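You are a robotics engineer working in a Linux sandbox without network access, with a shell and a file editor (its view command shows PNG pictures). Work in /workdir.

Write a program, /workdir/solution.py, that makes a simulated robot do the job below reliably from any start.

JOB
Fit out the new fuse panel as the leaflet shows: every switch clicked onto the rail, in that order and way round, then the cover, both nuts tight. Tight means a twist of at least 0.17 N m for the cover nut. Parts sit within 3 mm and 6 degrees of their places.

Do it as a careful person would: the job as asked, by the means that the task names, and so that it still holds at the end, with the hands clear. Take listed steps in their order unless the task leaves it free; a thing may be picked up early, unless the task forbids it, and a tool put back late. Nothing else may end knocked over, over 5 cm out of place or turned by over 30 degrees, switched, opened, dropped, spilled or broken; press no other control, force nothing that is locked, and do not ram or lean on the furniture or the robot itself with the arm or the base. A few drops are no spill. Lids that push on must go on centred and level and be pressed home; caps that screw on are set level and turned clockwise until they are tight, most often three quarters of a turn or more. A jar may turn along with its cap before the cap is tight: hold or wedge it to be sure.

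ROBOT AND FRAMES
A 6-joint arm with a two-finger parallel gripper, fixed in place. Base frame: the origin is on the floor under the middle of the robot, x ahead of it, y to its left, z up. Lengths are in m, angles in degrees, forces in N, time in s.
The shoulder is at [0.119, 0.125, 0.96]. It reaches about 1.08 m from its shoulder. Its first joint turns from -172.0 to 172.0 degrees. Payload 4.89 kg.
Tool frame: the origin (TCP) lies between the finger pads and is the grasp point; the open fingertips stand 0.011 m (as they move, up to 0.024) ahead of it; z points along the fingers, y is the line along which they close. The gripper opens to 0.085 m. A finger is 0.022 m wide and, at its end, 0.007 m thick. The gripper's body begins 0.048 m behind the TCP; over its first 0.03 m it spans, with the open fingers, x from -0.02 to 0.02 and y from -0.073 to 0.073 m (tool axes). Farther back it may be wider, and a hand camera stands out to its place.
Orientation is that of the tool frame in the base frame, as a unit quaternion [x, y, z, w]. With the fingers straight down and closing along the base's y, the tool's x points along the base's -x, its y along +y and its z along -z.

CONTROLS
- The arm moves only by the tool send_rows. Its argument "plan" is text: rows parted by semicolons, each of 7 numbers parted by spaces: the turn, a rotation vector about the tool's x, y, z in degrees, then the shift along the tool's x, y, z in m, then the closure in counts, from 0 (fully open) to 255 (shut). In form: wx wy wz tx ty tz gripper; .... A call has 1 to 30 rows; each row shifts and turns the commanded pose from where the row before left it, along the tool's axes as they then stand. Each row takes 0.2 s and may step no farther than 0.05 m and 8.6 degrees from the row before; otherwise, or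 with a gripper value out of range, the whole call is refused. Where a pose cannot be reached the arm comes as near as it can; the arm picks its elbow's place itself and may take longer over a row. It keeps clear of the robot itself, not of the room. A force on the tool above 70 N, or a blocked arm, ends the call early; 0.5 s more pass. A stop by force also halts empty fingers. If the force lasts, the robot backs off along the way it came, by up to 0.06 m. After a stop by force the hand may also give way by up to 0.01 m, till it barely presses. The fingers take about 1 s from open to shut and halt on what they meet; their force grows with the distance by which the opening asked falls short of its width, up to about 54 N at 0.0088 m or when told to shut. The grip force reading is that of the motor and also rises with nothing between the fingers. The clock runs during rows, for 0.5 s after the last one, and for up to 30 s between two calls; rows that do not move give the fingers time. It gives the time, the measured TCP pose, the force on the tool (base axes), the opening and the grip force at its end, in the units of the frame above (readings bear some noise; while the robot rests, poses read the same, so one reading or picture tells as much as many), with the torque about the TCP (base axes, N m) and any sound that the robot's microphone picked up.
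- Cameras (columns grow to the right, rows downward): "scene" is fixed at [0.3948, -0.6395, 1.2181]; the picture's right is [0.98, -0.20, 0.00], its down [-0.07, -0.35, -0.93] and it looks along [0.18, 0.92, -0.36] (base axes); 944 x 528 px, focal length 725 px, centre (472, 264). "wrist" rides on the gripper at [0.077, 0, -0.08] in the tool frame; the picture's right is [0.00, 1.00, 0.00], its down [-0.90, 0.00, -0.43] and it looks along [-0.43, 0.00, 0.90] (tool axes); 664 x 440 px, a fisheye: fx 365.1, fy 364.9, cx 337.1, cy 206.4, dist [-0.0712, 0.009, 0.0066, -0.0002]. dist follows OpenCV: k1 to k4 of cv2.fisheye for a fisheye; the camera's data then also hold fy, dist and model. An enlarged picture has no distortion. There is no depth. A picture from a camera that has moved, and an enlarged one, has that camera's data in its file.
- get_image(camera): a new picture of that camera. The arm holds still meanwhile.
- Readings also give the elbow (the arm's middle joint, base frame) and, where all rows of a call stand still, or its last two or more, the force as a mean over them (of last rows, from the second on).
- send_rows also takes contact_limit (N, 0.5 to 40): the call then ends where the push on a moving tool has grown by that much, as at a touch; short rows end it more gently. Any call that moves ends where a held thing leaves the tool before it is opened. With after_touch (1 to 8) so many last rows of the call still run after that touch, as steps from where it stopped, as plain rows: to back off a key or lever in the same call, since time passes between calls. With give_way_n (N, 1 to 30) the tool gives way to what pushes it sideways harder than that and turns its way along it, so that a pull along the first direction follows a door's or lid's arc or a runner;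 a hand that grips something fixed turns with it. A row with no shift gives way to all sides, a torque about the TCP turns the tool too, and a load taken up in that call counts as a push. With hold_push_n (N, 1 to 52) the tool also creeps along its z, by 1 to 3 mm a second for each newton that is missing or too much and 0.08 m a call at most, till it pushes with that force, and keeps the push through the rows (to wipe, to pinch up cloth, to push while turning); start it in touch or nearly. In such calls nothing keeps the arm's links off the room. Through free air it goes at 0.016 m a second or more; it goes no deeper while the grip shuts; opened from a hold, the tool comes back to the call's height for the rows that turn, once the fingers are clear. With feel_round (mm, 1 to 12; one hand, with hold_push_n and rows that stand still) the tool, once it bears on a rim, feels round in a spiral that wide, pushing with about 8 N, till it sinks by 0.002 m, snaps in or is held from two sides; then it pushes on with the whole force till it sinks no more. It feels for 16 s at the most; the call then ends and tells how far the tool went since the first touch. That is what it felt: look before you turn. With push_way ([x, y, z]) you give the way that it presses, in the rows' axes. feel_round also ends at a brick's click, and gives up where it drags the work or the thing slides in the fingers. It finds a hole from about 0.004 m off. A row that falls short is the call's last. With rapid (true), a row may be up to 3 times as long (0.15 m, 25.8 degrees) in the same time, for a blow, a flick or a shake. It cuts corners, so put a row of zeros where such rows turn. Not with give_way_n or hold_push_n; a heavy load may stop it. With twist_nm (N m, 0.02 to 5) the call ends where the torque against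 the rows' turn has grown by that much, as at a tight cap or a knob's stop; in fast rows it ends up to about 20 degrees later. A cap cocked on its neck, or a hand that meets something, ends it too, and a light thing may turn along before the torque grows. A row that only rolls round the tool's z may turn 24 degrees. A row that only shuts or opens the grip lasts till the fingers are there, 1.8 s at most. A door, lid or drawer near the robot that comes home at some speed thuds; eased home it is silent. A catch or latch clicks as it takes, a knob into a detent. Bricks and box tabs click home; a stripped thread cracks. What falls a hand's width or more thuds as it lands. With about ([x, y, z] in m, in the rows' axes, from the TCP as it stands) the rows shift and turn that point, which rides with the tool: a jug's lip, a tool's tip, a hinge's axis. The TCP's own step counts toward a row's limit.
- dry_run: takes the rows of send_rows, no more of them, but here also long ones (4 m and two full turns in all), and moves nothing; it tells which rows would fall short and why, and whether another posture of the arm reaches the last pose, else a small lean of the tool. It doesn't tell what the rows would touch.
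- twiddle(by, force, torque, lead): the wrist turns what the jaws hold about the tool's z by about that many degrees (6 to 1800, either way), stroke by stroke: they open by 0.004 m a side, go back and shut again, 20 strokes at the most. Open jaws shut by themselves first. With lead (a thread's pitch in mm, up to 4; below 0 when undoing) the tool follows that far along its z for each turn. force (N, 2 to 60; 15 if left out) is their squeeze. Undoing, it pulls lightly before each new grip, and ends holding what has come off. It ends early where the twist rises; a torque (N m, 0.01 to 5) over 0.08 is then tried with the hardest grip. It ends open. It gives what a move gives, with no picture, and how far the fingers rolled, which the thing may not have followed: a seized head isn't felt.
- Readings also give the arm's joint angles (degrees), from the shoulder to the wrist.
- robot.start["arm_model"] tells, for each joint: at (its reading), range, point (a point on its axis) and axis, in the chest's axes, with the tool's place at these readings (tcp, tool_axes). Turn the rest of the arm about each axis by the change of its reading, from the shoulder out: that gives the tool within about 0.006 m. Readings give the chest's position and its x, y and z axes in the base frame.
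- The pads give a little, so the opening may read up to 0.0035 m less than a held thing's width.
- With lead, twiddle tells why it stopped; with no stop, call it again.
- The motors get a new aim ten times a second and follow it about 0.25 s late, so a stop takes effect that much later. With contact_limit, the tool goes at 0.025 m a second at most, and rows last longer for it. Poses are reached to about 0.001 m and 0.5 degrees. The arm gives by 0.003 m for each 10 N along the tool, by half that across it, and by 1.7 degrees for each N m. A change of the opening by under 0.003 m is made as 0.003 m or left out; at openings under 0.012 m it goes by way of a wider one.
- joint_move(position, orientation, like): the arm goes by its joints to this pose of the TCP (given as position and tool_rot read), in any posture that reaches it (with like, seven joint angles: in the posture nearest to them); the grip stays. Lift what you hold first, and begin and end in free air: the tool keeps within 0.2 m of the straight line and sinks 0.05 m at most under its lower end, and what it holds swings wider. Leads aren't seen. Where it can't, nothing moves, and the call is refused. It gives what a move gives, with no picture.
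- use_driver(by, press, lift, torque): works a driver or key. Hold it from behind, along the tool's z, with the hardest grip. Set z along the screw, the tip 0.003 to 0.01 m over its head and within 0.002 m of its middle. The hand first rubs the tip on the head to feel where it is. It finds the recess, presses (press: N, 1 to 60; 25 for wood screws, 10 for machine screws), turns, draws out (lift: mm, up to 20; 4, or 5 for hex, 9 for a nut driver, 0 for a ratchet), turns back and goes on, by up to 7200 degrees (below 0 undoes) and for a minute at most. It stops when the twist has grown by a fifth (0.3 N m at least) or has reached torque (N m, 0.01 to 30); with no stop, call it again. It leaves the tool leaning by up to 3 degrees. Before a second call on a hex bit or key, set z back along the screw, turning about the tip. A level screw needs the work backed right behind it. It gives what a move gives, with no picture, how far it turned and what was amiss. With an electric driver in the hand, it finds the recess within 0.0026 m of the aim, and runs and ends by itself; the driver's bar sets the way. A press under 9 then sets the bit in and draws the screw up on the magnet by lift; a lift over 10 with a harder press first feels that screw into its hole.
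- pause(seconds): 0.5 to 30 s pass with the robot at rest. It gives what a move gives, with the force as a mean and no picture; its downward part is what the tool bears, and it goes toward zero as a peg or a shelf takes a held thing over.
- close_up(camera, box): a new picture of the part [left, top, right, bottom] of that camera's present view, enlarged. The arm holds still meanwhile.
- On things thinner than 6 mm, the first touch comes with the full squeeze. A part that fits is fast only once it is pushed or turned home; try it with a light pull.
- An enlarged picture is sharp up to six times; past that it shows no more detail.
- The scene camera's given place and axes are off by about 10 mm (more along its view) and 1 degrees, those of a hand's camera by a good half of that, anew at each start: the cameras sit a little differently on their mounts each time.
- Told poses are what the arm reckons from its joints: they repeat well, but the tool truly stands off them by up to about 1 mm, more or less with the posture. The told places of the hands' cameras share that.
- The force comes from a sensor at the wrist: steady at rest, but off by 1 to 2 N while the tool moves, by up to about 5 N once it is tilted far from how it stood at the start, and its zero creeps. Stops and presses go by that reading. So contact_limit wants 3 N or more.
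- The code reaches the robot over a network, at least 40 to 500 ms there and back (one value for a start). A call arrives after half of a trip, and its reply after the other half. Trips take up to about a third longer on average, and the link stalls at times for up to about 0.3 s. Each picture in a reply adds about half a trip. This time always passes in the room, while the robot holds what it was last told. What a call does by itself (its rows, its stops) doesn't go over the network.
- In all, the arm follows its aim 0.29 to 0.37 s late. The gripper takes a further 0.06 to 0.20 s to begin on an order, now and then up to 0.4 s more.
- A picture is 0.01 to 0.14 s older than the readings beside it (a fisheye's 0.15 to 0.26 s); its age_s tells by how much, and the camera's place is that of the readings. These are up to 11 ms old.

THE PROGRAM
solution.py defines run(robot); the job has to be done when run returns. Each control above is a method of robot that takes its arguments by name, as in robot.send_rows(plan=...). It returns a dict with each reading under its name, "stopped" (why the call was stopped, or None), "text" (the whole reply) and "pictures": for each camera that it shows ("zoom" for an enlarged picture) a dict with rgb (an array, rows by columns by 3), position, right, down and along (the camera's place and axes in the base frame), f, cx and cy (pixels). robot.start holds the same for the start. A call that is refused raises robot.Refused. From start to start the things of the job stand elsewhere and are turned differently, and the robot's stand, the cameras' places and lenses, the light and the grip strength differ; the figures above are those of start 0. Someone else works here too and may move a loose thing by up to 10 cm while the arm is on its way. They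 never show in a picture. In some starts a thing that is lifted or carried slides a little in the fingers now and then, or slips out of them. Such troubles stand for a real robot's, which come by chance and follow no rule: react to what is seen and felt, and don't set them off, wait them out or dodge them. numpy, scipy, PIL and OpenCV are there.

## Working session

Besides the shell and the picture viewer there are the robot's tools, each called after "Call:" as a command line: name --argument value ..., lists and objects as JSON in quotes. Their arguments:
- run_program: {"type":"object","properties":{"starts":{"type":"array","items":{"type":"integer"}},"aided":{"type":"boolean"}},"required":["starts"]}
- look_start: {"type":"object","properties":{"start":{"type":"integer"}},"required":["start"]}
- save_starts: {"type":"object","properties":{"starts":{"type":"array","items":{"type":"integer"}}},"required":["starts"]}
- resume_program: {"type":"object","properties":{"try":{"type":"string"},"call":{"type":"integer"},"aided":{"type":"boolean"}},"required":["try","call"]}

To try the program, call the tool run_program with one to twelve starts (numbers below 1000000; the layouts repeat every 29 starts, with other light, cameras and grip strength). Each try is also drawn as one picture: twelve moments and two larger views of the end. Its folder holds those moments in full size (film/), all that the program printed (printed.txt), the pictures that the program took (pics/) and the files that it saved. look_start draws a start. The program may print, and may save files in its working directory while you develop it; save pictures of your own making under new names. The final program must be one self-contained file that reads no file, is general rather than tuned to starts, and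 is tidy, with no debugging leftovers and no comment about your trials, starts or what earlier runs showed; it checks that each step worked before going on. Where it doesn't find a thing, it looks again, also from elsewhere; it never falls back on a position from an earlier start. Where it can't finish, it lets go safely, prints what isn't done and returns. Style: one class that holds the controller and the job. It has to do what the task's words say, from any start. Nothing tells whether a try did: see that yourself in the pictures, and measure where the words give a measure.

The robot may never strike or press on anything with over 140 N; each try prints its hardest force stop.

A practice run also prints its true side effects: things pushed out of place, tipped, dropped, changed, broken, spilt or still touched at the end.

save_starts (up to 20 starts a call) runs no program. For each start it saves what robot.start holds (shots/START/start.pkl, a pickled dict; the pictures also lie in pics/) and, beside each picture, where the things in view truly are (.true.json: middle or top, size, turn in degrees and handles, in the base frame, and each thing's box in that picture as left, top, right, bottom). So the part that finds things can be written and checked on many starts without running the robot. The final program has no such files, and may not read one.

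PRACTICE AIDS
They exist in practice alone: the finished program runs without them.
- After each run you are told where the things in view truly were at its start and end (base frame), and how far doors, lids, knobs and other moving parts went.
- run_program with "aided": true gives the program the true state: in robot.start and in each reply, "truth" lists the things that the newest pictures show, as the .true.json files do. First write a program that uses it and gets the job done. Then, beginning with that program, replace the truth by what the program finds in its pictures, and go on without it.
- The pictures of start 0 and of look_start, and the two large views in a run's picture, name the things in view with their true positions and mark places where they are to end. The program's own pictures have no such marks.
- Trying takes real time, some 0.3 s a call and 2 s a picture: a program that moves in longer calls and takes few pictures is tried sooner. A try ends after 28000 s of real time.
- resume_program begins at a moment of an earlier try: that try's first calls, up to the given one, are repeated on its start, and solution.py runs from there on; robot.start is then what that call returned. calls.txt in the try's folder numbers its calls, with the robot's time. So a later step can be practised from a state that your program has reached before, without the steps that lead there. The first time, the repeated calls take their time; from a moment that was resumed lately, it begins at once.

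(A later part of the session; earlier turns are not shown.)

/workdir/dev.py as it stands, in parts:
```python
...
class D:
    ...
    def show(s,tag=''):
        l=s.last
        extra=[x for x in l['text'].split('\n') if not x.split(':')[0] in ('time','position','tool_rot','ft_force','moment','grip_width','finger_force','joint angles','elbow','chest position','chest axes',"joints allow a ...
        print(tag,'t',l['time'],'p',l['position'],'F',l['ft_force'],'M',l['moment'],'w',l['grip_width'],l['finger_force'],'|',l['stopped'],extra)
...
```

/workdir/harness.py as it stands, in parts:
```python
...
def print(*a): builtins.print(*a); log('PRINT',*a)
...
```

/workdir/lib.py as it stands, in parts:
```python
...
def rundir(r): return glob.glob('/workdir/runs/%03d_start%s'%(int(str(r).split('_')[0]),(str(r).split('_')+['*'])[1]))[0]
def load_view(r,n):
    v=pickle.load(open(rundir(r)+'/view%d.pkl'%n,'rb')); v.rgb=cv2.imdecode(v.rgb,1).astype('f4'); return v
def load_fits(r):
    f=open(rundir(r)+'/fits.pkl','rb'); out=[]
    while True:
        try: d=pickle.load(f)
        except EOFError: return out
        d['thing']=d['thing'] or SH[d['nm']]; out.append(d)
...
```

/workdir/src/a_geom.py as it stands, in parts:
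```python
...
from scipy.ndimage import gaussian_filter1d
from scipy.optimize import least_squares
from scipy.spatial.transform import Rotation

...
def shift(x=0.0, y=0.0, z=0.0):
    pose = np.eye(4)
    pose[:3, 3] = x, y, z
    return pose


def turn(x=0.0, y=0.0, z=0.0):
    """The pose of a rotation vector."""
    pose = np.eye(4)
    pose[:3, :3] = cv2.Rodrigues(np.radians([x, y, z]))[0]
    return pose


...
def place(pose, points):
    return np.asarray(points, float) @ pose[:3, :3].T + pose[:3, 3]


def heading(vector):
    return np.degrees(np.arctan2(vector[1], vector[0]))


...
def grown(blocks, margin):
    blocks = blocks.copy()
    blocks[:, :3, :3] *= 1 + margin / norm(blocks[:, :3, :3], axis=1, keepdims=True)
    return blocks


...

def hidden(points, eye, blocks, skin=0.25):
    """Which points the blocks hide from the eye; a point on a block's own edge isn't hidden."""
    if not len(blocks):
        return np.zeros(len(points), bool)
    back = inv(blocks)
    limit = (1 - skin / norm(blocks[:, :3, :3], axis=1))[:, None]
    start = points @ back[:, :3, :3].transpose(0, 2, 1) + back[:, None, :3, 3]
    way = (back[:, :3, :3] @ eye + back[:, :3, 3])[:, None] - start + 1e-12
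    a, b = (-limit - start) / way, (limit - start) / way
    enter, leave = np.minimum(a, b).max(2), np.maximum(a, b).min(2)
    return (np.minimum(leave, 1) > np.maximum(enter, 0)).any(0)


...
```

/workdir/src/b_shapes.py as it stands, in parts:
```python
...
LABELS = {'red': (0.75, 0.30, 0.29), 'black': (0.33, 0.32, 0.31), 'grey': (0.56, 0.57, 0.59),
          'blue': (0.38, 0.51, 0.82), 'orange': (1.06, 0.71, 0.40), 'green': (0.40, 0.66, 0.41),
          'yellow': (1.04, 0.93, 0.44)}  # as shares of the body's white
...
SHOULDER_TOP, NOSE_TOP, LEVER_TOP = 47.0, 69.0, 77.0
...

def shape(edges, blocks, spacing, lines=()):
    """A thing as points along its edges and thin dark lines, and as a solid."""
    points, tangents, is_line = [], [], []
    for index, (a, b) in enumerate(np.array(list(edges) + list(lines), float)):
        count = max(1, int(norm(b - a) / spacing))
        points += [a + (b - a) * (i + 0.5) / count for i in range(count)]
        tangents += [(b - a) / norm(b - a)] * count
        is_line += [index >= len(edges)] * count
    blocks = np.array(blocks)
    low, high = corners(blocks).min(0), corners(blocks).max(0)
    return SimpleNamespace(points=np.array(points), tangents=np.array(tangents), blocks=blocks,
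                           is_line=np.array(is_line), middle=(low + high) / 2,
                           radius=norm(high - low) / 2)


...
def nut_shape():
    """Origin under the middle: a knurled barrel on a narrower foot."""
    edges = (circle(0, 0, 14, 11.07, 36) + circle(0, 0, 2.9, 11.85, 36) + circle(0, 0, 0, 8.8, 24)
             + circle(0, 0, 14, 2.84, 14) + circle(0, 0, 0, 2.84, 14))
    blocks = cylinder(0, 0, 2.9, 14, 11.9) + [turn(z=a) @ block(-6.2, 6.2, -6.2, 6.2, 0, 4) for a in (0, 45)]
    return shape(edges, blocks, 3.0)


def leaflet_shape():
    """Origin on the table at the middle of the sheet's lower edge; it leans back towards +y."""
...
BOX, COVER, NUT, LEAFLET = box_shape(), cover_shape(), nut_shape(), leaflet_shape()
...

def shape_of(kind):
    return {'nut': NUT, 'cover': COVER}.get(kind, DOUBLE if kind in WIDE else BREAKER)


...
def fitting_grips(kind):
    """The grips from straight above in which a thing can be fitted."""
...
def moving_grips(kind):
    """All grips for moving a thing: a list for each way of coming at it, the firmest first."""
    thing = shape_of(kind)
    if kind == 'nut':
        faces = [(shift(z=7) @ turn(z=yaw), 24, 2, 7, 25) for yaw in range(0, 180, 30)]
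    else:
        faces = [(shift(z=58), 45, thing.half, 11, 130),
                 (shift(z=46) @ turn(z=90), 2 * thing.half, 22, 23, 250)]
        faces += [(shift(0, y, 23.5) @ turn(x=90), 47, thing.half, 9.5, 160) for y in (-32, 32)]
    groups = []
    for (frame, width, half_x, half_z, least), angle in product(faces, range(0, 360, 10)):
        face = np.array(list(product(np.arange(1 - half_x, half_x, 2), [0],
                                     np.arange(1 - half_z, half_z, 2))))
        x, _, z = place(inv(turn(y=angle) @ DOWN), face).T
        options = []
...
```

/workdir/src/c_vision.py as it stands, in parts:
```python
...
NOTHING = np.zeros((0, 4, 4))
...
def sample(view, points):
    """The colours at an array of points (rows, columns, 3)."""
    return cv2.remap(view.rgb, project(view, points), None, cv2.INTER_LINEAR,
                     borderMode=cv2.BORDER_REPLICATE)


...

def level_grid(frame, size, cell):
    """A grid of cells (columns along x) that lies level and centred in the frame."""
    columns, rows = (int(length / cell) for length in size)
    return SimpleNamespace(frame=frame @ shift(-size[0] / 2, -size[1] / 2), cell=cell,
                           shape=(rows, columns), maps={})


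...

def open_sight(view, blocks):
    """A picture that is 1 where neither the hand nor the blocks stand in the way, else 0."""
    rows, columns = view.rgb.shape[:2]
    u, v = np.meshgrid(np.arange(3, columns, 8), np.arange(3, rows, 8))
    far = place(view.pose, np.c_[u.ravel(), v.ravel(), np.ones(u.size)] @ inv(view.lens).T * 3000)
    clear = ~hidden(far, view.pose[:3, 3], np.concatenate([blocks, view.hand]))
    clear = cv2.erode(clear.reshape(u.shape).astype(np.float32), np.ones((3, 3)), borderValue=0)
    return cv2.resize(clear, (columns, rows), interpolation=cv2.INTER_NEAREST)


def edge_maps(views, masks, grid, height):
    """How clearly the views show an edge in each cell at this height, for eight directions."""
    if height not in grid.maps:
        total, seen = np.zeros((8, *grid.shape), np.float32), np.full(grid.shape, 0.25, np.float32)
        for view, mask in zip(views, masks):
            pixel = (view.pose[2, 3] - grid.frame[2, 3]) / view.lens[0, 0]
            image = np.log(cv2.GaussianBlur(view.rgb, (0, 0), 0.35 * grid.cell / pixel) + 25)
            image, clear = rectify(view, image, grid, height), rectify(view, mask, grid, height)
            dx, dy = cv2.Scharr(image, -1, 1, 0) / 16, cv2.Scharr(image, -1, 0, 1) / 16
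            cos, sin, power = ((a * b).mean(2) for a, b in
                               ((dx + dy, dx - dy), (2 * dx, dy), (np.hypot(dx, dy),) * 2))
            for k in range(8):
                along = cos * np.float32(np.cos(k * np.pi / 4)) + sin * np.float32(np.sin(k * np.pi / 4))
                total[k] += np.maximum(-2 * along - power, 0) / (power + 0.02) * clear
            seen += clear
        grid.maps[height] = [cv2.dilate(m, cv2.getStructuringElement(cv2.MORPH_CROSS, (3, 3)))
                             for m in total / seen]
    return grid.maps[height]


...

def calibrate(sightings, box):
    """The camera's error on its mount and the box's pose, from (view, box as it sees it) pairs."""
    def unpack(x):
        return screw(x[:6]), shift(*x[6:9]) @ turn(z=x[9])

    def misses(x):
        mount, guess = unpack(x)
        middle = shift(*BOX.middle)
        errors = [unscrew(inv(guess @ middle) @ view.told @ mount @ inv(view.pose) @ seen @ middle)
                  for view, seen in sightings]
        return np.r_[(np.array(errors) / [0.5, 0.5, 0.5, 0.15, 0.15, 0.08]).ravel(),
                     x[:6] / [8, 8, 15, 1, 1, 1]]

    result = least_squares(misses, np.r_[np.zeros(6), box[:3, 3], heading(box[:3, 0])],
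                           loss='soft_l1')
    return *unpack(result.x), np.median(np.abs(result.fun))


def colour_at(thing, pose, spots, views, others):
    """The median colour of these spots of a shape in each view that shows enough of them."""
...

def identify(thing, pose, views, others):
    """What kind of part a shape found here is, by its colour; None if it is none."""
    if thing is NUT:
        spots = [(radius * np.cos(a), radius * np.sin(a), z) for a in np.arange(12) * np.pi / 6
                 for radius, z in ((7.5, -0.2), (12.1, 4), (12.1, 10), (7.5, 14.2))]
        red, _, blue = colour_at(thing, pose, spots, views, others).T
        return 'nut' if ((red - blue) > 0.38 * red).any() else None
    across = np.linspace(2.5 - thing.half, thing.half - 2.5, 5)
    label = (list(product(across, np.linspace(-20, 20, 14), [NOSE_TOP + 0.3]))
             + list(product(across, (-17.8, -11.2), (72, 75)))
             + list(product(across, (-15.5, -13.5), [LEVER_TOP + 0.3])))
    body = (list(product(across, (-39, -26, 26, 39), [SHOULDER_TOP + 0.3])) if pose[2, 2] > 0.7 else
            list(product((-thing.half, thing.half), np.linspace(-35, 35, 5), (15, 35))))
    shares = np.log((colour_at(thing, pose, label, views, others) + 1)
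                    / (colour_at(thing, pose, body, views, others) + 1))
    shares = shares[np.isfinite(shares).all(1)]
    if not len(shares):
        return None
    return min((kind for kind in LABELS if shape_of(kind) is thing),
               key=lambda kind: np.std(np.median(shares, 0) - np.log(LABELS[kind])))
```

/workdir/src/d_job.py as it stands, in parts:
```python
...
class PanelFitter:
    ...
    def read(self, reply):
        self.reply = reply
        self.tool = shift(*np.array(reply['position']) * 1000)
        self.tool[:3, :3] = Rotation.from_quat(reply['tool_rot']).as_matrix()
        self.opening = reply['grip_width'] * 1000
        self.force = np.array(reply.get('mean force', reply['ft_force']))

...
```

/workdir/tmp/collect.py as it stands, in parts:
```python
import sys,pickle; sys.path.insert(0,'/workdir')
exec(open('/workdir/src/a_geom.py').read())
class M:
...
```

```bash
cd /workdir && cp -r src tmp/src_v1 && python3 - <<'E'
p='src/a_geom.py'; s=open(p).read()
s=s.replace("from scipy.optimize import least_squares\n","from scipy.optimize import least_squares, linear_sum_assignment\n")
s=s.replace('''def hidden(points''','''def inside(points, blocks):
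    """Which points lie in one of the blocks."""
    within = np.zeros(len(points), bool)
    low, high, extent = points.min(0), points.max(0), np.abs(blocks[:, :3, :3]).sum(2)
    near = ((blocks[:, :3, 3] + extent > low) & (blocks[:, :3, 3] - extent < high)).all(1)
    for back in inv(blocks[near]):
        within |= (np.abs(place(back, points)) < 1).all(1)
    return within


def hidden(points''')
open(p,'w').write(s)

p='src/b_shapes.py'; s=open(p).read()
s=s.replace('''def shape(edges, blocks, spacing, lines=()):
    """A thing as points along its edges and thin dark lines, and as a solid."""
''','''def shape(edges, blocks, spacing, lines=(), twin=turn(z=180)):
    """A thing as points along its edges and thin dark lines, and as a solid.

    twin is the change of pose after which it looks much the same.
    """
''')
s=s.replace("radius=norm(high - low) / 2)","radius=norm(high - low) / 2, twin=twin)")
s=s.replace("""    return shape(edges, blocks, 3.0)


def leaflet""","""    return shape(edges, blocks, 3.0, twin=shift(z=14) @ turn(x=180))


def leaflet""")
s=s.replace('''def shape_of(kind):''','''def tilts(thing, step):
    """All the ways in which a shape may lean after a fall, but for those of its twin."""
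    limit = 50 if thing is COVER else 90 if thing is NUT else 180
    rings = [(lean, 1 if thing is NUT else max(1, round(180 * np.sin(np.radians(lean)) / step)))
             for lean in np.linspace(0, limit, round(limit / step) + 1)]
    return [turn(y=lean) @ turn(z=180 * i / count) for lean, count in rings for i in range(count)]


def shape_of(kind):''')
s=s.replace("""    thing = shape_of(kind)
    if kind == 'nut':
        faces""","""    thing = shape_of(kind)
    if kind == 'cover':
        return [[grip] for grip in fitting_grips(kind)]
    if kind == 'nut':
        faces""")
s=s.replace("faces = [(shift(z=7) @ turn(z=yaw), 24, 2, 7, 25)","faces = [(shift(z=8.5) @ turn(z=yaw), 24, 2, 5.5, 25)")
open(p,'w').write(s)

p='src/c_vision.py'; s=open(p).read()
old=s[s.index("def level_grid"):s.index("def open_sight")]
s=s.replace(old,"")
old=s[s.index("def edge_maps"):s.index("def calibrate")]
new='''def make_scan(views, frame, size, cell, hiding=NOTHING, solid=NOTHING, top=0):
    """A level grid, centred in the frame, on which to gather the edges that the views show.

    The hiding blocks stand in the way of the views; edges on the solid ones don't count.
    Things are sought from the frame's height up to top above it.
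    """
    images = []
    for view in views:
        pixel = (view.pose[2, 3] - frame[2, 3] - top / 2) / view.lens[0, 0]
        image = np.log(cv2.GaussianBlur(view.rgb, (0, 0), 0.35 * cell / pixel) + 25)
        images.append((view, image, open_sight(view, hiding)))
    return SimpleNamespace(frame=frame @ shift(-size[0] / 2, -size[1] / 2) @ np.diag([cell] * 3 + [1]),
                           shape=(int(top / cell) + 1, int(size[1] / cell), int(size[0] / cell)),
                           cell=cell, images=images, solid=grown(solid, 0.7 * cell), maps={}, stacks={})


def edge_maps(scan, level):
    """How clearly the views show an edge in each cell of a level, for eight directions."""
    if level not in scan.maps:
        shape, frame = scan.shape[1:], scan.frame @ shift(z=level)
        total, seen = np.zeros((8, *shape), np.float32), np.full(shape, 0.25, np.float32)
        for view, *layers in scan.images:
            plane = view.lens @ (inv(view.pose) @ frame)[:3, [0, 1, 3]]
            image, clear = (cv2.warpPerspective(layer, plane, shape[::-1], flags=cv2.INTER_LINEAR
                                                | cv2.WARP_INVERSE_MAP) for layer in layers)
            dx, dy = cv2.Scharr(image, -1, 1, 0) / 16, cv2.Scharr(image, -1, 0, 1) / 16
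            cos, sin, power = (cv2.transform(a * b, np.ones((1, 3)) / 3) for a, b in
                               ((dx + dy, dx - dy), (2 * dx, dy), (np.hypot(dx, dy),) * 2))
            for k in range(8):
                along = cos * np.float32(np.cos(k * np.pi / 4)) + sin * np.float32(np.sin(k * np.pi / 4))
                total[k] += np.maximum(-2 * along - power, 0) / (power + 0.02) * clear
            seen += clear
        if len(scan.solid):
            cells = np.indices((1, *shape)).reshape(3, -1)[::-1].T
            total *= ~inside(place(frame, cells), scan.solid).reshape(shape)
        cross = cv2.getStructuringElement(cv2.MORPH_CROSS, (3, 3))
        scan.maps[level] = np.array([cv2.dilate(m, cross).ravel() for m in 1000 * total / seen], np.uint16)
    return scan.maps[level]


def edge_stack(scan, level):
    """The edge maps of the scan's whole depth from this level up, one long row a direction."""
    if level not in scan.stacks:
        scan.stacks[level] = np.hstack([edge_maps(scan, level + i) for i in range(scan.shape[0])])
    return scan.stacks[level]


def sweep(thing, rest, scan, count, turn_range=360):
    """The likeliest poses in the scan, with scores, for a shape that rests so, by its upper edges."""
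    points, tangents = place(rest, thing.points), thing.tangents @ rest[:3, :3].T
    upper = (np.abs(tangents[:, 2]) < 0.75) & ~thing.is_line
    for x, y in product((-1500, 1500), repeat=2):
        upper &= ~hidden(points, np.array([x, y, 10000.0]), rest @ thing.blocks)
    chosen = np.flatnonzero(upper)[np.linspace(0, upper.sum() - 1, 64).astype(int)]
    points, headings = points[chosen] / scan.cell, heading(tangents[chosen].T)
    stacks = [edge_stack(scan, round(level)) for level in points[:, 2]]
    reach = int(norm(points[:, :2], axis=1).max()) + 2
    margin = reach * (scan.shape[2] + 1)
    size = np.prod(scan.shape) - 2 * margin
    best, best_yaw = np.zeros(size, np.uint16), np.zeros(size, np.float32)
    for yaw in np.arange(0, turn_range, np.degrees(1.8 / reach)):
        offsets = np.round(place(turn(z=yaw), points)).astype(int) @ [1, scan.shape[2], 0] + margin
        score = np.zeros(size, np.uint16)
        for stack, k, at in zip(stacks, np.round((headings + yaw) / 22.5).astype(int) % 8, offsets):
            score += stack[k, at:at + size]
        best_yaw[score > best] = yaw
        np.maximum(best, score, out=best)
    best, best_yaw = (np.pad(values, margin).reshape(scan.shape) for values in (best, best_yaw))
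    found, apart = [], int(12 / scan.cell)
    for _ in range(count):
        k, j, i = np.unravel_index(best.argmax(), scan.shape)
        pose = scan.frame @ shift(i, j, k) @ np.diag([1 / scan.cell] * 3 + [1])
        found.append((best[k, j, i] / 64000, pose @ turn(z=best_yaw[k, j, i]) @ rest))
        best[:, max(j - apart, 0):j + apart + 1, max(i - apart, 0):i + apart + 1] = 0
    return found


'''
s=s.replace(old,new)
old=s[s.index("def identify"):]
new='''def is_brass(pose, views, others):
    """Whether what looks like a nut at this pose has a nut's colour."""
    spots = [(radius * np.cos(a), radius * np.sin(a), z) for a in np.arange(12) * np.pi / 6
             for radius, z in ((7.5, -0.2), (12.1, 6), (12.1, 11), (7.5, 14.2))]
    red, _, blue = colour_at(NUT, pose, spots, views, others).T
    return ((red - blue) > 0.38 * red).any()


def label_misfits(thing, pose, views, others):
    """How far the colour of a switch's label is from that of each kind; all 0 if it isn't seen."""
    across = np.linspace(2.5 - thing.half, thing.half - 2.5, 5)
    label = (list(product(across, (-20, 0, 11, 13, 15, 17, 19, 20), [NOSE_TOP + 0.3]))
             + list(product(across, (-17.8, -11.2), (72, 75)))
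             + list(product(across, (-15.5, -13.5), [LEVER_TOP + 0.3])))
    body = (list(product(across, (-39, -26, 26, 39), [SHOULDER_TOP + 0.3])) if pose[2, 2] > 0.7 else
            list(product((-thing.half, thing.half), np.linspace(-35, 35, 5), (15, 35)))
            + list(product(across, (-41.5, 41.5), (15, 35))))
    shares = np.log((colour_at(thing, pose, label, views, others) + 1)
                    / (colour_at(thing, pose, body, views, others) + 1))
    shares = shares[np.isfinite(shares).all(1)]
    return {kind: np.std(np.median(shares, 0) - np.log(colour)) if len(shares) else 0.0
            for kind, colour in LABELS.items() if shape_of(kind) is thing}


def print_contrast(pose, view):
    """How much a switch's label varies where the print should be, opposite the lever."""
    spots = np.stack(np.meshgrid(np.linspace(-4.5, 4.5, 30), np.linspace(4, 8, 8), [NOSE_TOP]), -1)
    return sample(view, place(pose, spots[:, :, 0])).mean(2).std(1).mean()
'''
s=s.replace(old,new)
open(p,'w').write(s)
E
cat > tmp/t1.py <<'E'
exec(open('/workdir/lib.py').read())
import re
out=[]
for r in ('28_6','28_3','28_9','28_5','28_7'):
    fits=load_fits(r); L=open(rundir(r)+'/log.txt').read()
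    for x,kind in re.findall(r'CONFIRM #(\d+) (\w+)',L):
        n=int(x)+1
        d=[f for f in fits if f['n']==n][0]; T=d['r'][0]
        if d['nm'] in('brk','dbl'):
            v=load_view(r,n); ray=v.pose[:3,3]-place(T,[0,0,69]); c=ray@T[:3,2]/norm(ray)
            m=label_misfits(d['thing'],T,[v],d['a'][0]); ks=sorted(m,key=m.get)
            out.append((c,print_contrast(T,v),print_contrast(T@turn(z=180),v),kind,ks[0],m[ks[0]],m[ks[1]],r,n))
for o in sorted(out):
    if o[0]>.2 and (o[0]<.6 or o[1]<4*o[2] or o[3]!=o[4] or o[6]<o[5]+.1): print('%.2f %.1f %.1f %s %s %.2f %.2f'%o[:7],*o[7:])
print(len(out))
E
python3 tmp/t1.py
```

```text
0.56 23.0 1.9 grey grey 0.05 0.23 28_5 133
0.72 49.9 2.0 orange orange 0.13 0.21 28_7 242
0.72 42.3 1.2 yellow yellow 0.10 0.16 28_7 290
0.73 1.2 58.6 black black 0.03 0.44 28_6 83
0.75 34.6 3.9 orange orange 0.18 0.25 28_6 213
0.75 43.3 1.6 green green 0.07 0.16 28_6 237
0.75 36.8 2.1 orange orange 0.15 0.23 28_9 210
0.76 35.0 2.4 yellow yellow 0.09 0.15 28_9 258
0.76 29.5 1.5 yellow yellow 0.12 0.17 28_5 285
0.76 37.0 1.1 yellow yellow 0.11 0.16 28_3 385
0.76 35.6 3.6 orange orange 0.11 0.20 28_5 240
0.77 42.0 2.5 orange orange 0.15 0.23 28_3 337
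0.88 44.1 1.2 yellow yellow 0.11 0.17 28_7 287
0.88 1.4 63.6 black black 0.03 0.44 28_6 80
0.89 46.2 1.3 yellow yellow 0.11 0.17 28_3 382
0.89 37.4 1.6 yellow yellow 0.03 0.12 28_6 258
0.89 32.2 1.6 orange orange 0.10 0.20 28_6 210
0.89 33.0 1.5 orange orange 0.12 0.21 28_3 334
0.89 33.1 1.6 yellow yellow 0.13 0.18 28_5 282
0.90 43.7 1.9 yellow yellow 0.11 0.16 28_9 255
0.90 35.7 1.8 orange orange 0.15 0.23 28_9 207
0.99 30.2 1.8 red red 0.00 0.00 28_5 41
0.99 40.9 1.3 black red 0.00 0.00 28_3 164
0.99 38.6 1.4 black red 0.00 0.00 28_9 66
0.99 37.5 1.7 black red 0.00 0.00 28_3 134
139
```

```bash
cd /workdir && ls && wc -l src/* && cat src/a_geom.py src/b_shapes.py
```

```text
__pycache__
dev.py
harness.py
layouts.py
lib.py
m2.py
m3.py
m4.py
measure.py
montage.py
pics
runs
shots
show.py
solution.py
src
start0
summ.py
tmp
  200 src/a_geom.py
  217 src/b_shapes.py
  257 src/c_vision.py
  596 src/d_job.py
 1270 total
"""Fits out the fuse panel: ten switches onto the rail, the cover, two nuts.

Lengths are in mm, angles in degrees, forces in N. A pose is a 4 x 4 matrix in the base frame.
A block is the matrix that maps the cube [-1, 1]^3 onto a box; solids are stacks of blocks.
"""
from functools import cache
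from itertools import islice, product
from types import SimpleNamespace

import cv2
import numpy as np
from numpy.linalg import inv, norm
from scipy.ndimage import gaussian_filter1d
from scipy.optimize import least_squares, linear_sum_assignment
from scipy.spatial.transform import Rotation


# ---------------------------------------------------------------- geometry

def shift(x=0.0, y=0.0, z=0.0):
    pose = np.eye(4)
    pose[:3, 3] = x, y, z
    return pose


def turn(x=0.0, y=0.0, z=0.0):
    """The pose of a rotation vector."""
    pose = np.eye(4)
    pose[:3, :3] = cv2.Rodrigues(np.radians([x, y, z]))[0]
    return pose


def screw(six):
    """The pose of a shift and a rotation vector."""
    return shift(*six[:3]) @ turn(*six[3:])


def unscrew(pose):
    return np.r_[pose[:3, 3], Rotation.from_matrix(pose[:3, :3]).as_rotvec(degrees=True)]


def place(pose, points):
    return np.asarray(points, float) @ pose[:3, :3].T + pose[:3, 3]


def heading(vector):
    return np.degrees(np.arctan2(vector[1], vector[0]))


def wrap(angle):
    return (angle + 180) % 360 - 180


def block(x0, x1, y0, y1, z0, z1):
    size = np.abs([x1 - x0, y1 - y0, z1 - z0, 2]) / 2
    return shift((x0 + x1) / 2, (y0 + y1) / 2, (z0 + z1) / 2) @ np.diag(size)


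def beam(start, end, side, radius):
    """The block round a link from start to end; side is a unit vector across it."""
    along = (end - start) / norm(end - start)
    box = shift(*(start + end) / 2)
    box[:3, :3] = np.c_[along * (norm(end - start) / 2 + radius), side * radius,
                        np.cross(along, side) * radius]
    return box


def grown(blocks, margin):
    blocks = blocks.copy()
    blocks[:, :3, :3] *= 1 + margin / norm(blocks[:, :3, :3], axis=1, keepdims=True)
    return blocks


def corners(blocks):
    cube = np.array(list(product((-1, 1), (-1, 1), (-1, 1), (1,))), float)
    return (cube @ blocks.transpose(0, 2, 1))[..., :3].reshape(-1, 3)


def clearance(these, those, enough=60.0):
    """The smallest gap between two solids, by separating axes; below zero where they overlap."""
    extent = [np.abs(solid[:, :3, :3]).sum(2) for solid in (these, those)]
    apart = np.abs(these[:, None, :3, 3] - those[None, :, :3, 3]) - extent[0][:, None] - extent[1]
    i, j = np.nonzero(apart.max(2) < enough)
    if not len(i):
        return enough
    a, b = these[i, :3, :3], those[j, :3, :3]
    ua, ub = a.transpose(0, 2, 1), b.transpose(0, 2, 1)
    axes = np.concatenate([ua, ub, np.cross(ua[:, :, None], ub[:, None]).reshape(-1, 9, 3)], 1)
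    axes /= norm(axes, axis=2, keepdims=True) + 1e-9
    between = np.abs(axes @ (these[i, :3, 3] - those[j, :3, 3])[..., None])[..., 0]
    gap = between - np.abs(axes @ a).sum(2) - np.abs(axes @ b).sum(2)
    gap[norm(axes, axis=2) < 0.5] = -np.inf
    return min(enough, gap.max(1).min())


def inside(points, blocks):
    """Which points lie in one of the blocks."""
    within = np.zeros(len(points), bool)
    low, high, extent = points.min(0), points.max(0), np.abs(blocks[:, :3, :3]).sum(2)
    near = ((blocks[:, :3, 3] + extent > low) & (blocks[:, :3, 3] - extent < high)).all(1)
    for back in inv(blocks[near]):
        within |= (np.abs(place(back, points)) < 1).all(1)
    return within


def hidden(points, eye, blocks, skin=0.25):
    """Which points the blocks hide from the eye; a point on a block's own edge isn't hidden."""
    if not len(blocks):
        return np.zeros(len(points), bool)
    back = inv(blocks)
    limit = (1 - skin / norm(blocks[:, :3, :3], axis=1))[:, None]
    start = points @ back[:, :3, :3].transpose(0, 2, 1) + back[:, None, :3, 3]
    way = (back[:, :3, :3] @ eye + back[:, :3, 3])[:, None] - start + 1e-12
    a, b = (-limit - start) / way, (limit - start) / way
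    enter, leave = np.minimum(a, b).max(2), np.maximum(a, b).min(2)
    return (np.minimum(leave, 1) > np.maximum(enter, 0)).any(0)


# ---------------------------------------------------------------- the robot

DOWN = turn(y=180)                                   # fingers down, closing along y
CAMERA = shift(77, 0, -80) @ turn(y=-25.4) @ turn(z=90)
SHOULDER = np.array([60.0, 0.0, 960.0])
UPPER_ARM, FOREARM, WRIST_SIDE, WRIST_AHEAD, HAND_LENGTH = 425.0, 392.2, 133.5, 100.0, 242.0
ROLL_LIMIT = 171.0
WIDEST = 85.0
APPROACH = 60.0                                      # the straight way in to a grip


def fingertip(opening):
    """How far the fingertips stand ahead of the TCP."""
    return np.interp(opening, (0, 28, 40, 52, 64, 75, 85), (24, 23.7, 22.6, 20.7, 18, 14.8, 11))


@cache
def hand_blocks(opening, way_in=0.0):
    """The hand, camera last; with way_in, all that it sweeps as it comes in from that far."""
    half, tip, wide = opening / 2, fingertip(opening), 64 + opening / 7
    spans = [(-width, width, side * (half + inner), side * (half + outer), tip - far, tip - near)
             for side in (-1, 1) for width, inner, outer, far, near in
             ((11, 0, 7, 38, 0), (8, 0, 14, 38, 5), (15, 0, 21, 46, 29), (18, -8, 34, 66, 42))]
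    spans += [(-20, 20, -wide, wide, -100, -48), (-39, 39, -39, 39, -300, -98),
              (-57, -30, -20, 20, -128, -83), (38, 103, -16, 16, -130, -82)]
    return np.array([block(*span[:4], span[4] - way_in, span[5]) for span in spans])


def posture(tool):
    """The last joint's angle and the links' blocks for a tool pose; None if it is out of reach."""
    wrist = tool[:3, 3] - HAND_LENGTH * tool[:3, 2] - SHOULDER
    if norm(wrist[:2]) < 2 * WRIST_SIDE:
        return None
    pan = np.arctan2(wrist[1], wrist[0]) - np.arcsin(WRIST_SIDE / norm(wrist[:2]))
    out, side = np.array([np.cos(pan), np.sin(pan), 0]), np.array([-np.sin(pan), np.cos(pan), 0])
    ahead = np.cross(tool[:3, 2], side)
    if norm(ahead) < 0.35:
        return None
    ahead /= norm(ahead)
    knee = wrist - WRIST_AHEAD * ahead
    end = knee - WRIST_SIDE * side
    if not 250 < norm(end) < 803 or ahead @ out < 0.2:
        return None
    roll = np.degrees(np.arctan2(tool[:3, 0] @ np.cross(ahead, tool[:3, 2]), -tool[:3, 0] @ ahead))
    if abs(roll) > ROLL_LIMIT + 2:
        return None
    rise = np.arctan2(end[2], end @ out) + np.arccos(
        (UPPER_ARM ** 2 + end @ end - FOREARM ** 2) / (2 * UPPER_ARM * norm(end)))
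    if pan > np.radians(30) and rise > np.radians(103):     # the elbow would meet the body
        return None
    elbow = UPPER_ARM * (np.cos(rise) * out + [0, 0, np.sin(rise)])
    links = [beam(elbow, end, side, 58), beam(end, knee, ahead, 45), beam(knee, wrist, side, 42)]
    return SimpleNamespace(roll=roll, stretch=norm(end), links=shift(*SHOULDER) @ np.array(links))


def lean_and_yaw(tool):
    """Splits a tool pose into a lean (a level rotation vector) and a yaw of the hanging tool."""
    axis = np.cross([0, 0, -1], tool[:3, 2])
    lean = axis / (norm(axis) + 1e-12) * np.degrees(np.arctan2(norm(axis), -tool[2, 2]))
    return lean, heading((turn(*-lean) @ tool @ DOWN)[:3, 0])


def glide(start, goal, step=45.0):
    """Reachable poses on the straight way to the goal, turning as the last joint allows."""
    (lean0, yaw0), (lean1, yaw1) = lean_and_yaw(start), lean_and_yaw(goal)
    move, short = goal[:3, 3] - start[:3, 3], wrap(yaw1 - yaw0)
    for swing in (short, short - np.copysign(360, short)):
        count = int(max(norm(move) / step, np.hypot(norm(lean1 - lean0), swing) / 7.5)) + 1
        poses = [shift(*start[:3, 3] + t * move) @ turn(*lean0 + t * (lean1 - lean0))
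                 @ turn(z=yaw0 + t * swing) @ DOWN for t in np.arange(1, count + 1) / count]
        arms = [posture(pose) for pose in poses]
        if all(arms):
            rolls = [arm.roll for arm in [posture(start)] + arms if arm]
            if np.abs(np.diff(rolls)).max(initial=0) < 90:
                return poses
    return None


def viewpoint(target, distance, yaw, slant):
    """The tool pose whose camera looks at the target, slant off the vertical."""
    eye = shift(*target) @ turn(z=yaw) @ DOWN @ turn(y=-slant) @ turn(z=90) @ shift(z=-distance)
    return eye @ inv(CAMERA)


# ---------------------------------------------------------------- the things

ORDER = ('red', 'black', 'grey', 'grey', 'blue', 'blue', 'orange', 'green', 'yellow', 'green')
LABELS = {'red': (0.75, 0.30, 0.29), 'black': (0.33, 0.32, 0.31), 'grey': (0.56, 0.57, 0.59),
          'blue': (0.38, 0.51, 0.82), 'orange': (1.06, 0.71, 0.40), 'green': (0.40, 0.66, 0.41),
          'yellow': (1.04, 0.93, 0.44)}  # as shares of the body's white
WIDE = ('red', 'black')                 # the main switch and the earth trip take two ways each
WAY = 18.2                              # pitch along the rail
BOARD, FLOOR, SEAT, RAIL_TOP, STOP_TOP, RIM = 11.0, 16.6, 17.5, 22.6, 44.8, 65.9
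STUD_X, STUD_TOP = 135.0, 83.0
SHOULDER_TOP, NOSE_TOP, LEVER_TOP = 47.0, 69.0, 77.0


def loop(points):
    return list(zip(points, points[1:] + points[:1]))


def rectangle(x0, x1, y0, y1, z):
    return loop([(x0, y0, z), (x1, y0, z), (x1, y1, z), (x0, y1, z)])


def circle(x, y, z, radius, sides=12):
    """Short chords that touch the circle in their middles."""
    angles = np.arange(sides) * 2 * np.pi / sides
    outer = radius / np.cos(np.pi / sides)
    return loop([(x + outer * np.cos(a), y + outer * np.sin(a), z) for a in angles])


def prism(profile, half):
    """The edges of a (y, z) profile drawn out along x."""
    ends = [[(x, y, z) for y, z in profile] for x in (-half, half)]
    return loop(ends[0]) + loop(ends[1]) + list(zip(*ends))


def cylinder(x, y, z0, z1, radius):
    return [shift(x, y) @ turn(z=a) @ block(-0.92 * radius, 0.92 * radius, -0.38 * radius,
                                           0.38 * radius, z0, z1) for a in (0, 45, 90, 135)]


def shape(edges, blocks, spacing, lines=(), twin=turn(z=180)):
    """A thing as points along its edges and thin dark lines, and as a solid.

    twin is the change of pose after which it looks much the same.
    """
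    points, tangents, is_line = [], [], []
    for index, (a, b) in enumerate(np.array(list(edges) + list(lines), float)):
        count = max(1, int(norm(b - a) / spacing))
        points += [a + (b - a) * (i + 0.5) / count for i in range(count)]
        tangents += [(b - a) / norm(b - a)] * count
        is_line += [index >= len(edges)] * count
    blocks = np.array(blocks)
    low, high = corners(blocks).min(0), corners(blocks).max(0)
    return SimpleNamespace(points=np.array(points), tangents=np.array(tangents), blocks=blocks,
                           is_line=np.array(is_line), middle=(low + high) / 2,
                           radius=norm(high - low) / 2, twin=twin)


def joined(things, poses):
    """Several shapes as one, with the middle of the first."""
    whole = SimpleNamespace(**vars(things[0]))
    pairs = list(zip(things, poses))
    whole.points = np.concatenate([place(pose, thing.points) for thing, pose in pairs])
    whole.tangents = np.concatenate([thing.tangents @ pose[:3, :3].T for thing, pose in pairs])
    whole.blocks = np.concatenate([pose @ thing.blocks for thing, pose in pairs])
    whole.is_line = np.concatenate([thing.is_line for thing in things])
    return whole


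def switch_shape(ways):
    """Origin under the middle, x along the rail, the lever towards -y."""
    half = ways * WAY / 2 - 0.27
    body = [(-41.5, 0), (-18, 0), (-18, 5), (18, 5), (18, 0), (41.5, 0), (41.5, SHOULDER_TOP),
            (-41.5, SHOULDER_TOP)]
    nose = [(-22.5, SHOULDER_TOP), (22.5, SHOULDER_TOP), (22.5, NOSE_TOP), (-22.5, NOSE_TOP)]
    lever = [(-17.5, NOSE_TOP), (-11.5, NOSE_TOP), (-11.5, LEVER_TOP), (-17.5, LEVER_TOP)]
    edges = prism(body, half) + prism(nose, half - 0.25) + prism(lever, half - 1.3)
    for x, y in product(WAY * (np.arange(ways) - (ways - 1) / 2), (-32, 32)):
        edges += circle(x, y, SHOULDER_TOP, 3.5, 8)
    blocks = [block(-half, half, -41.5, 41.5, 5, SHOULDER_TOP),
              block(-half, half, -41.5, -18, 0, 6), block(-half, half, 18, 41.5, 0, 6),
              block(0.25 - half, half - 0.25, -22.5, 22.5, SHOULDER_TOP - 1, NOSE_TOP),
              block(1.3 - half, half - 1.3, -17.5, -11.5, NOSE_TOP - 1, LEVER_TOP)]
    switch = shape(edges, blocks, 3.0)
    switch.half = half
    return switch


def box_shape():
    """Origin on the table under the middle, x from the first way to the last."""
    edges = (rectangle(-155, 155, -70, 70, RIM) + rectangle(-152.2, 152.2, -67.2, 67.2, RIM)
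             + rectangle(-175, 175, -80, 80, BOARD))
    blocks = [block(-175, 175, -80, 80, 0, BOARD), block(-155, 155, -70, 70, 1, FLOOR),
              block(-110, 110, -17.2, 17.2, FLOOR - 1, RAIL_TOP)]
    lines = []
    for s in (-1, 1):
        edges += [((-105, 17.2 * s, RAIL_TOP), (105, 17.2 * s, RAIL_TOP))]
        edges += rectangle(109.8 * s, 116.9 * s, -22, 22, STOP_TOP)
        lines += [((WAY * i, 24 * s, FLOOR), (WAY * i, 62 * s, FLOOR)) for i in range(-5, 6)]
        blocks += [block(-155, 155, 67.2 * s, 70 * s, BOARD, RIM),
                   block(152.2 * s, 155 * s, -70, 70, BOARD, RIM),
                   block(109.8 * s, 116.9 * s, -22, 22, FLOOR - 1, STOP_TOP),
                   block(128 * s, 142 * s, -7, 7, FLOOR - 1, RIM),
                   block(132.5 * s, 137.5 * s, -2.5, 2.5, RIM - 1, STUD_TOP)]
    return shape(edges, blocks, 5.0, lines)


def cover_shape():
    """Origin under the middle, the label bar towards +y."""
    edges = (rectangle(-155, 155, -70, 70, 3) + rectangle(-110.2, 110.2, -23.3, 23.3, 3)
             + prism([(39, 3), (53, 3), (53, 19), (39, 19)], 108.5))
    blocks = [block(-108.5, 108.5, 39, 53, 2, 19)]
    for s in (-1, 1):
        edges += circle(STUD_X * s, 0, 3, 3.3)
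        blocks += [block(-155, 155, 23.3 * s, 70 * s, 0, 3),
                   block(110.2 * s, 155 * s, -70, 70, 0, 3)]
    return shape(edges, blocks, 5.0)


def nut_shape():
    """Origin under the middle: a knurled barrel on a narrower foot."""
    edges = (circle(0, 0, 14, 11.07, 36) + circle(0, 0, 2.9, 11.85, 36) + circle(0, 0, 0, 8.8, 24)
             + circle(0, 0, 14, 2.84, 14) + circle(0, 0, 0, 2.84, 14))
    blocks = cylinder(0, 0, 2.9, 14, 11.9) + [turn(z=a) @ block(-6.2, 6.2, -6.2, 6.2, 0, 4) for a in (0, 45)]
    return shape(edges, blocks, 3.0, twin=shift(z=14) @ turn(x=180))


def leaflet_shape():
    """Origin on the table at the middle of the sheet's lower edge; it leans back towards +y."""
    lean = shift(z=6) @ turn(x=60)
    edges = [place(lean, edge) for edge in rectangle(-210, 210, 0, 297, 0)]
    return shape(edges, [lean @ block(-210, 210, 0, 297, -4, 0), block(-210, 210, 1, 193, 0, 5)], 10.0)


BREAKER, DOUBLE = switch_shape(1), switch_shape(2)
BOX, COVER, NUT, LEAFLET = box_shape(), cover_shape(), nut_shape(), leaflet_shape()


def resting(thing, rotation):
    """The pose, so turned, in which a shape rests on z = 0 with its middle over the origin."""
    x, y, _ = place(rotation, thing.middle)
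    return shift(-x, -y, -corners(rotation @ thing.blocks)[:, 2].min()) @ rotation


def tilts(thing, step):
    """All the ways in which a shape may lean after a fall, but for those of its twin."""
    limit = 50 if thing is COVER else 90 if thing is NUT else 180
    rings = [(lean, 1 if thing is NUT else max(1, round(180 * np.sin(np.radians(lean)) / step)))
             for lean in np.linspace(0, limit, round(limit / step) + 1)]
    return [turn(y=lean) @ turn(z=180 * i / count) for lean, count in rings for i in range(count)]


def shape_of(kind):
    return {'nut': NUT, 'cover': COVER}.get(kind, DOUBLE if kind in WIDE else BREAKER)


def slot_of(index):
    """The pose in the box of the switch with this place in the order."""
    ways = [2 if kind in WIDE else 1 for kind in ORDER]
    return shift(WAY * (sum(ways[:index]) + ways[index] / 2 - 6), 0, SEAT)


# ---------------------------------------------------------------- grips

def grip_at(tips, width, merit=0.0):
    """A grip with the fingertips at this pose in a thing's frame."""
    return SimpleNamespace(tool=tips @ shift(z=-fingertip(width)), width=width, opening=width + 9,
                           merit=merit)


def fitting_grips(kind):
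    """The grips from straight above in which a thing can be fitted."""
    if kind == 'nut':
        return [grip_at(shift(z=6) @ turn(z=yaw) @ DOWN, 24) for yaw in range(0, 360, 20)]
    if kind == 'cover':
        return [grip_at(shift(0, 46, 5.5) @ turn(z=yaw) @ DOWN, 14) for yaw in (0, 180)]
    aside = 0 if kind in WIDE else 4.5          # keeps the fingers off the switch to the left
    return [grip_at(shift(aside, 0, SHOULDER_TOP + 1.8) @ turn(z=yaw) @ DOWN, 45, merit)
            for yaw, merit in ((0, 0.5), (180, 0.0))]


@cache
def moving_grips(kind):
    """All grips for moving a thing: a list for each way of coming at it, the firmest first."""
    thing = shape_of(kind)
    if kind == 'cover':
        return [[grip] for grip in fitting_grips(kind)]
    if kind == 'nut':
        faces = [(shift(z=8.5) @ turn(z=yaw), 24, 2, 5.5, 25) for yaw in range(0, 180, 30)]
    else:
        faces = [(shift(z=58), 45, thing.half, 11, 130),
                 (shift(z=46) @ turn(z=90), 2 * thing.half, 22, 23, 250)]
        faces += [(shift(0, y, 23.5) @ turn(x=90), 47, thing.half, 9.5, 160) for y in (-32, 32)]
    groups = []
    for (frame, width, half_x, half_z, least), angle in product(faces, range(0, 360, 10)):
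        face = np.array(list(product(np.arange(1 - half_x, half_x, 2), [0],
                                     np.arange(1 - half_z, half_z, 2))))
        x, _, z = place(inv(turn(y=angle) @ DOWN), face).T
        options = []
        for depth in range(-8, 15, 2):
            areas = [(4 * ((np.abs(x - side) < 11) & (z < depth)).sum() - abs(side) / 4, side)
                     for side in range(-15, 16, 3)]
            for area, side in sorted(areas, reverse=True):
                if area < least:
                    break
                grip = grip_at(frame @ turn(y=angle) @ DOWN @ shift(side, 0, depth), width,
                               min(area / least, 2) - 2)
                hand = hand_blocks(grip.opening, APPROACH)
                if clearance(grip.tool @ shift(z=1.3) @ hand, thing.blocks, 2) > 1.4:
                    options.append(grip)
                    break
        options.sort(key=lambda grip: -grip.merit)
        if options:
            groups += [options, [SimpleNamespace(**{**vars(grip), 'tool': grip.tool @ turn(z=180)})
                                 for grip in options]]
    return groups
```

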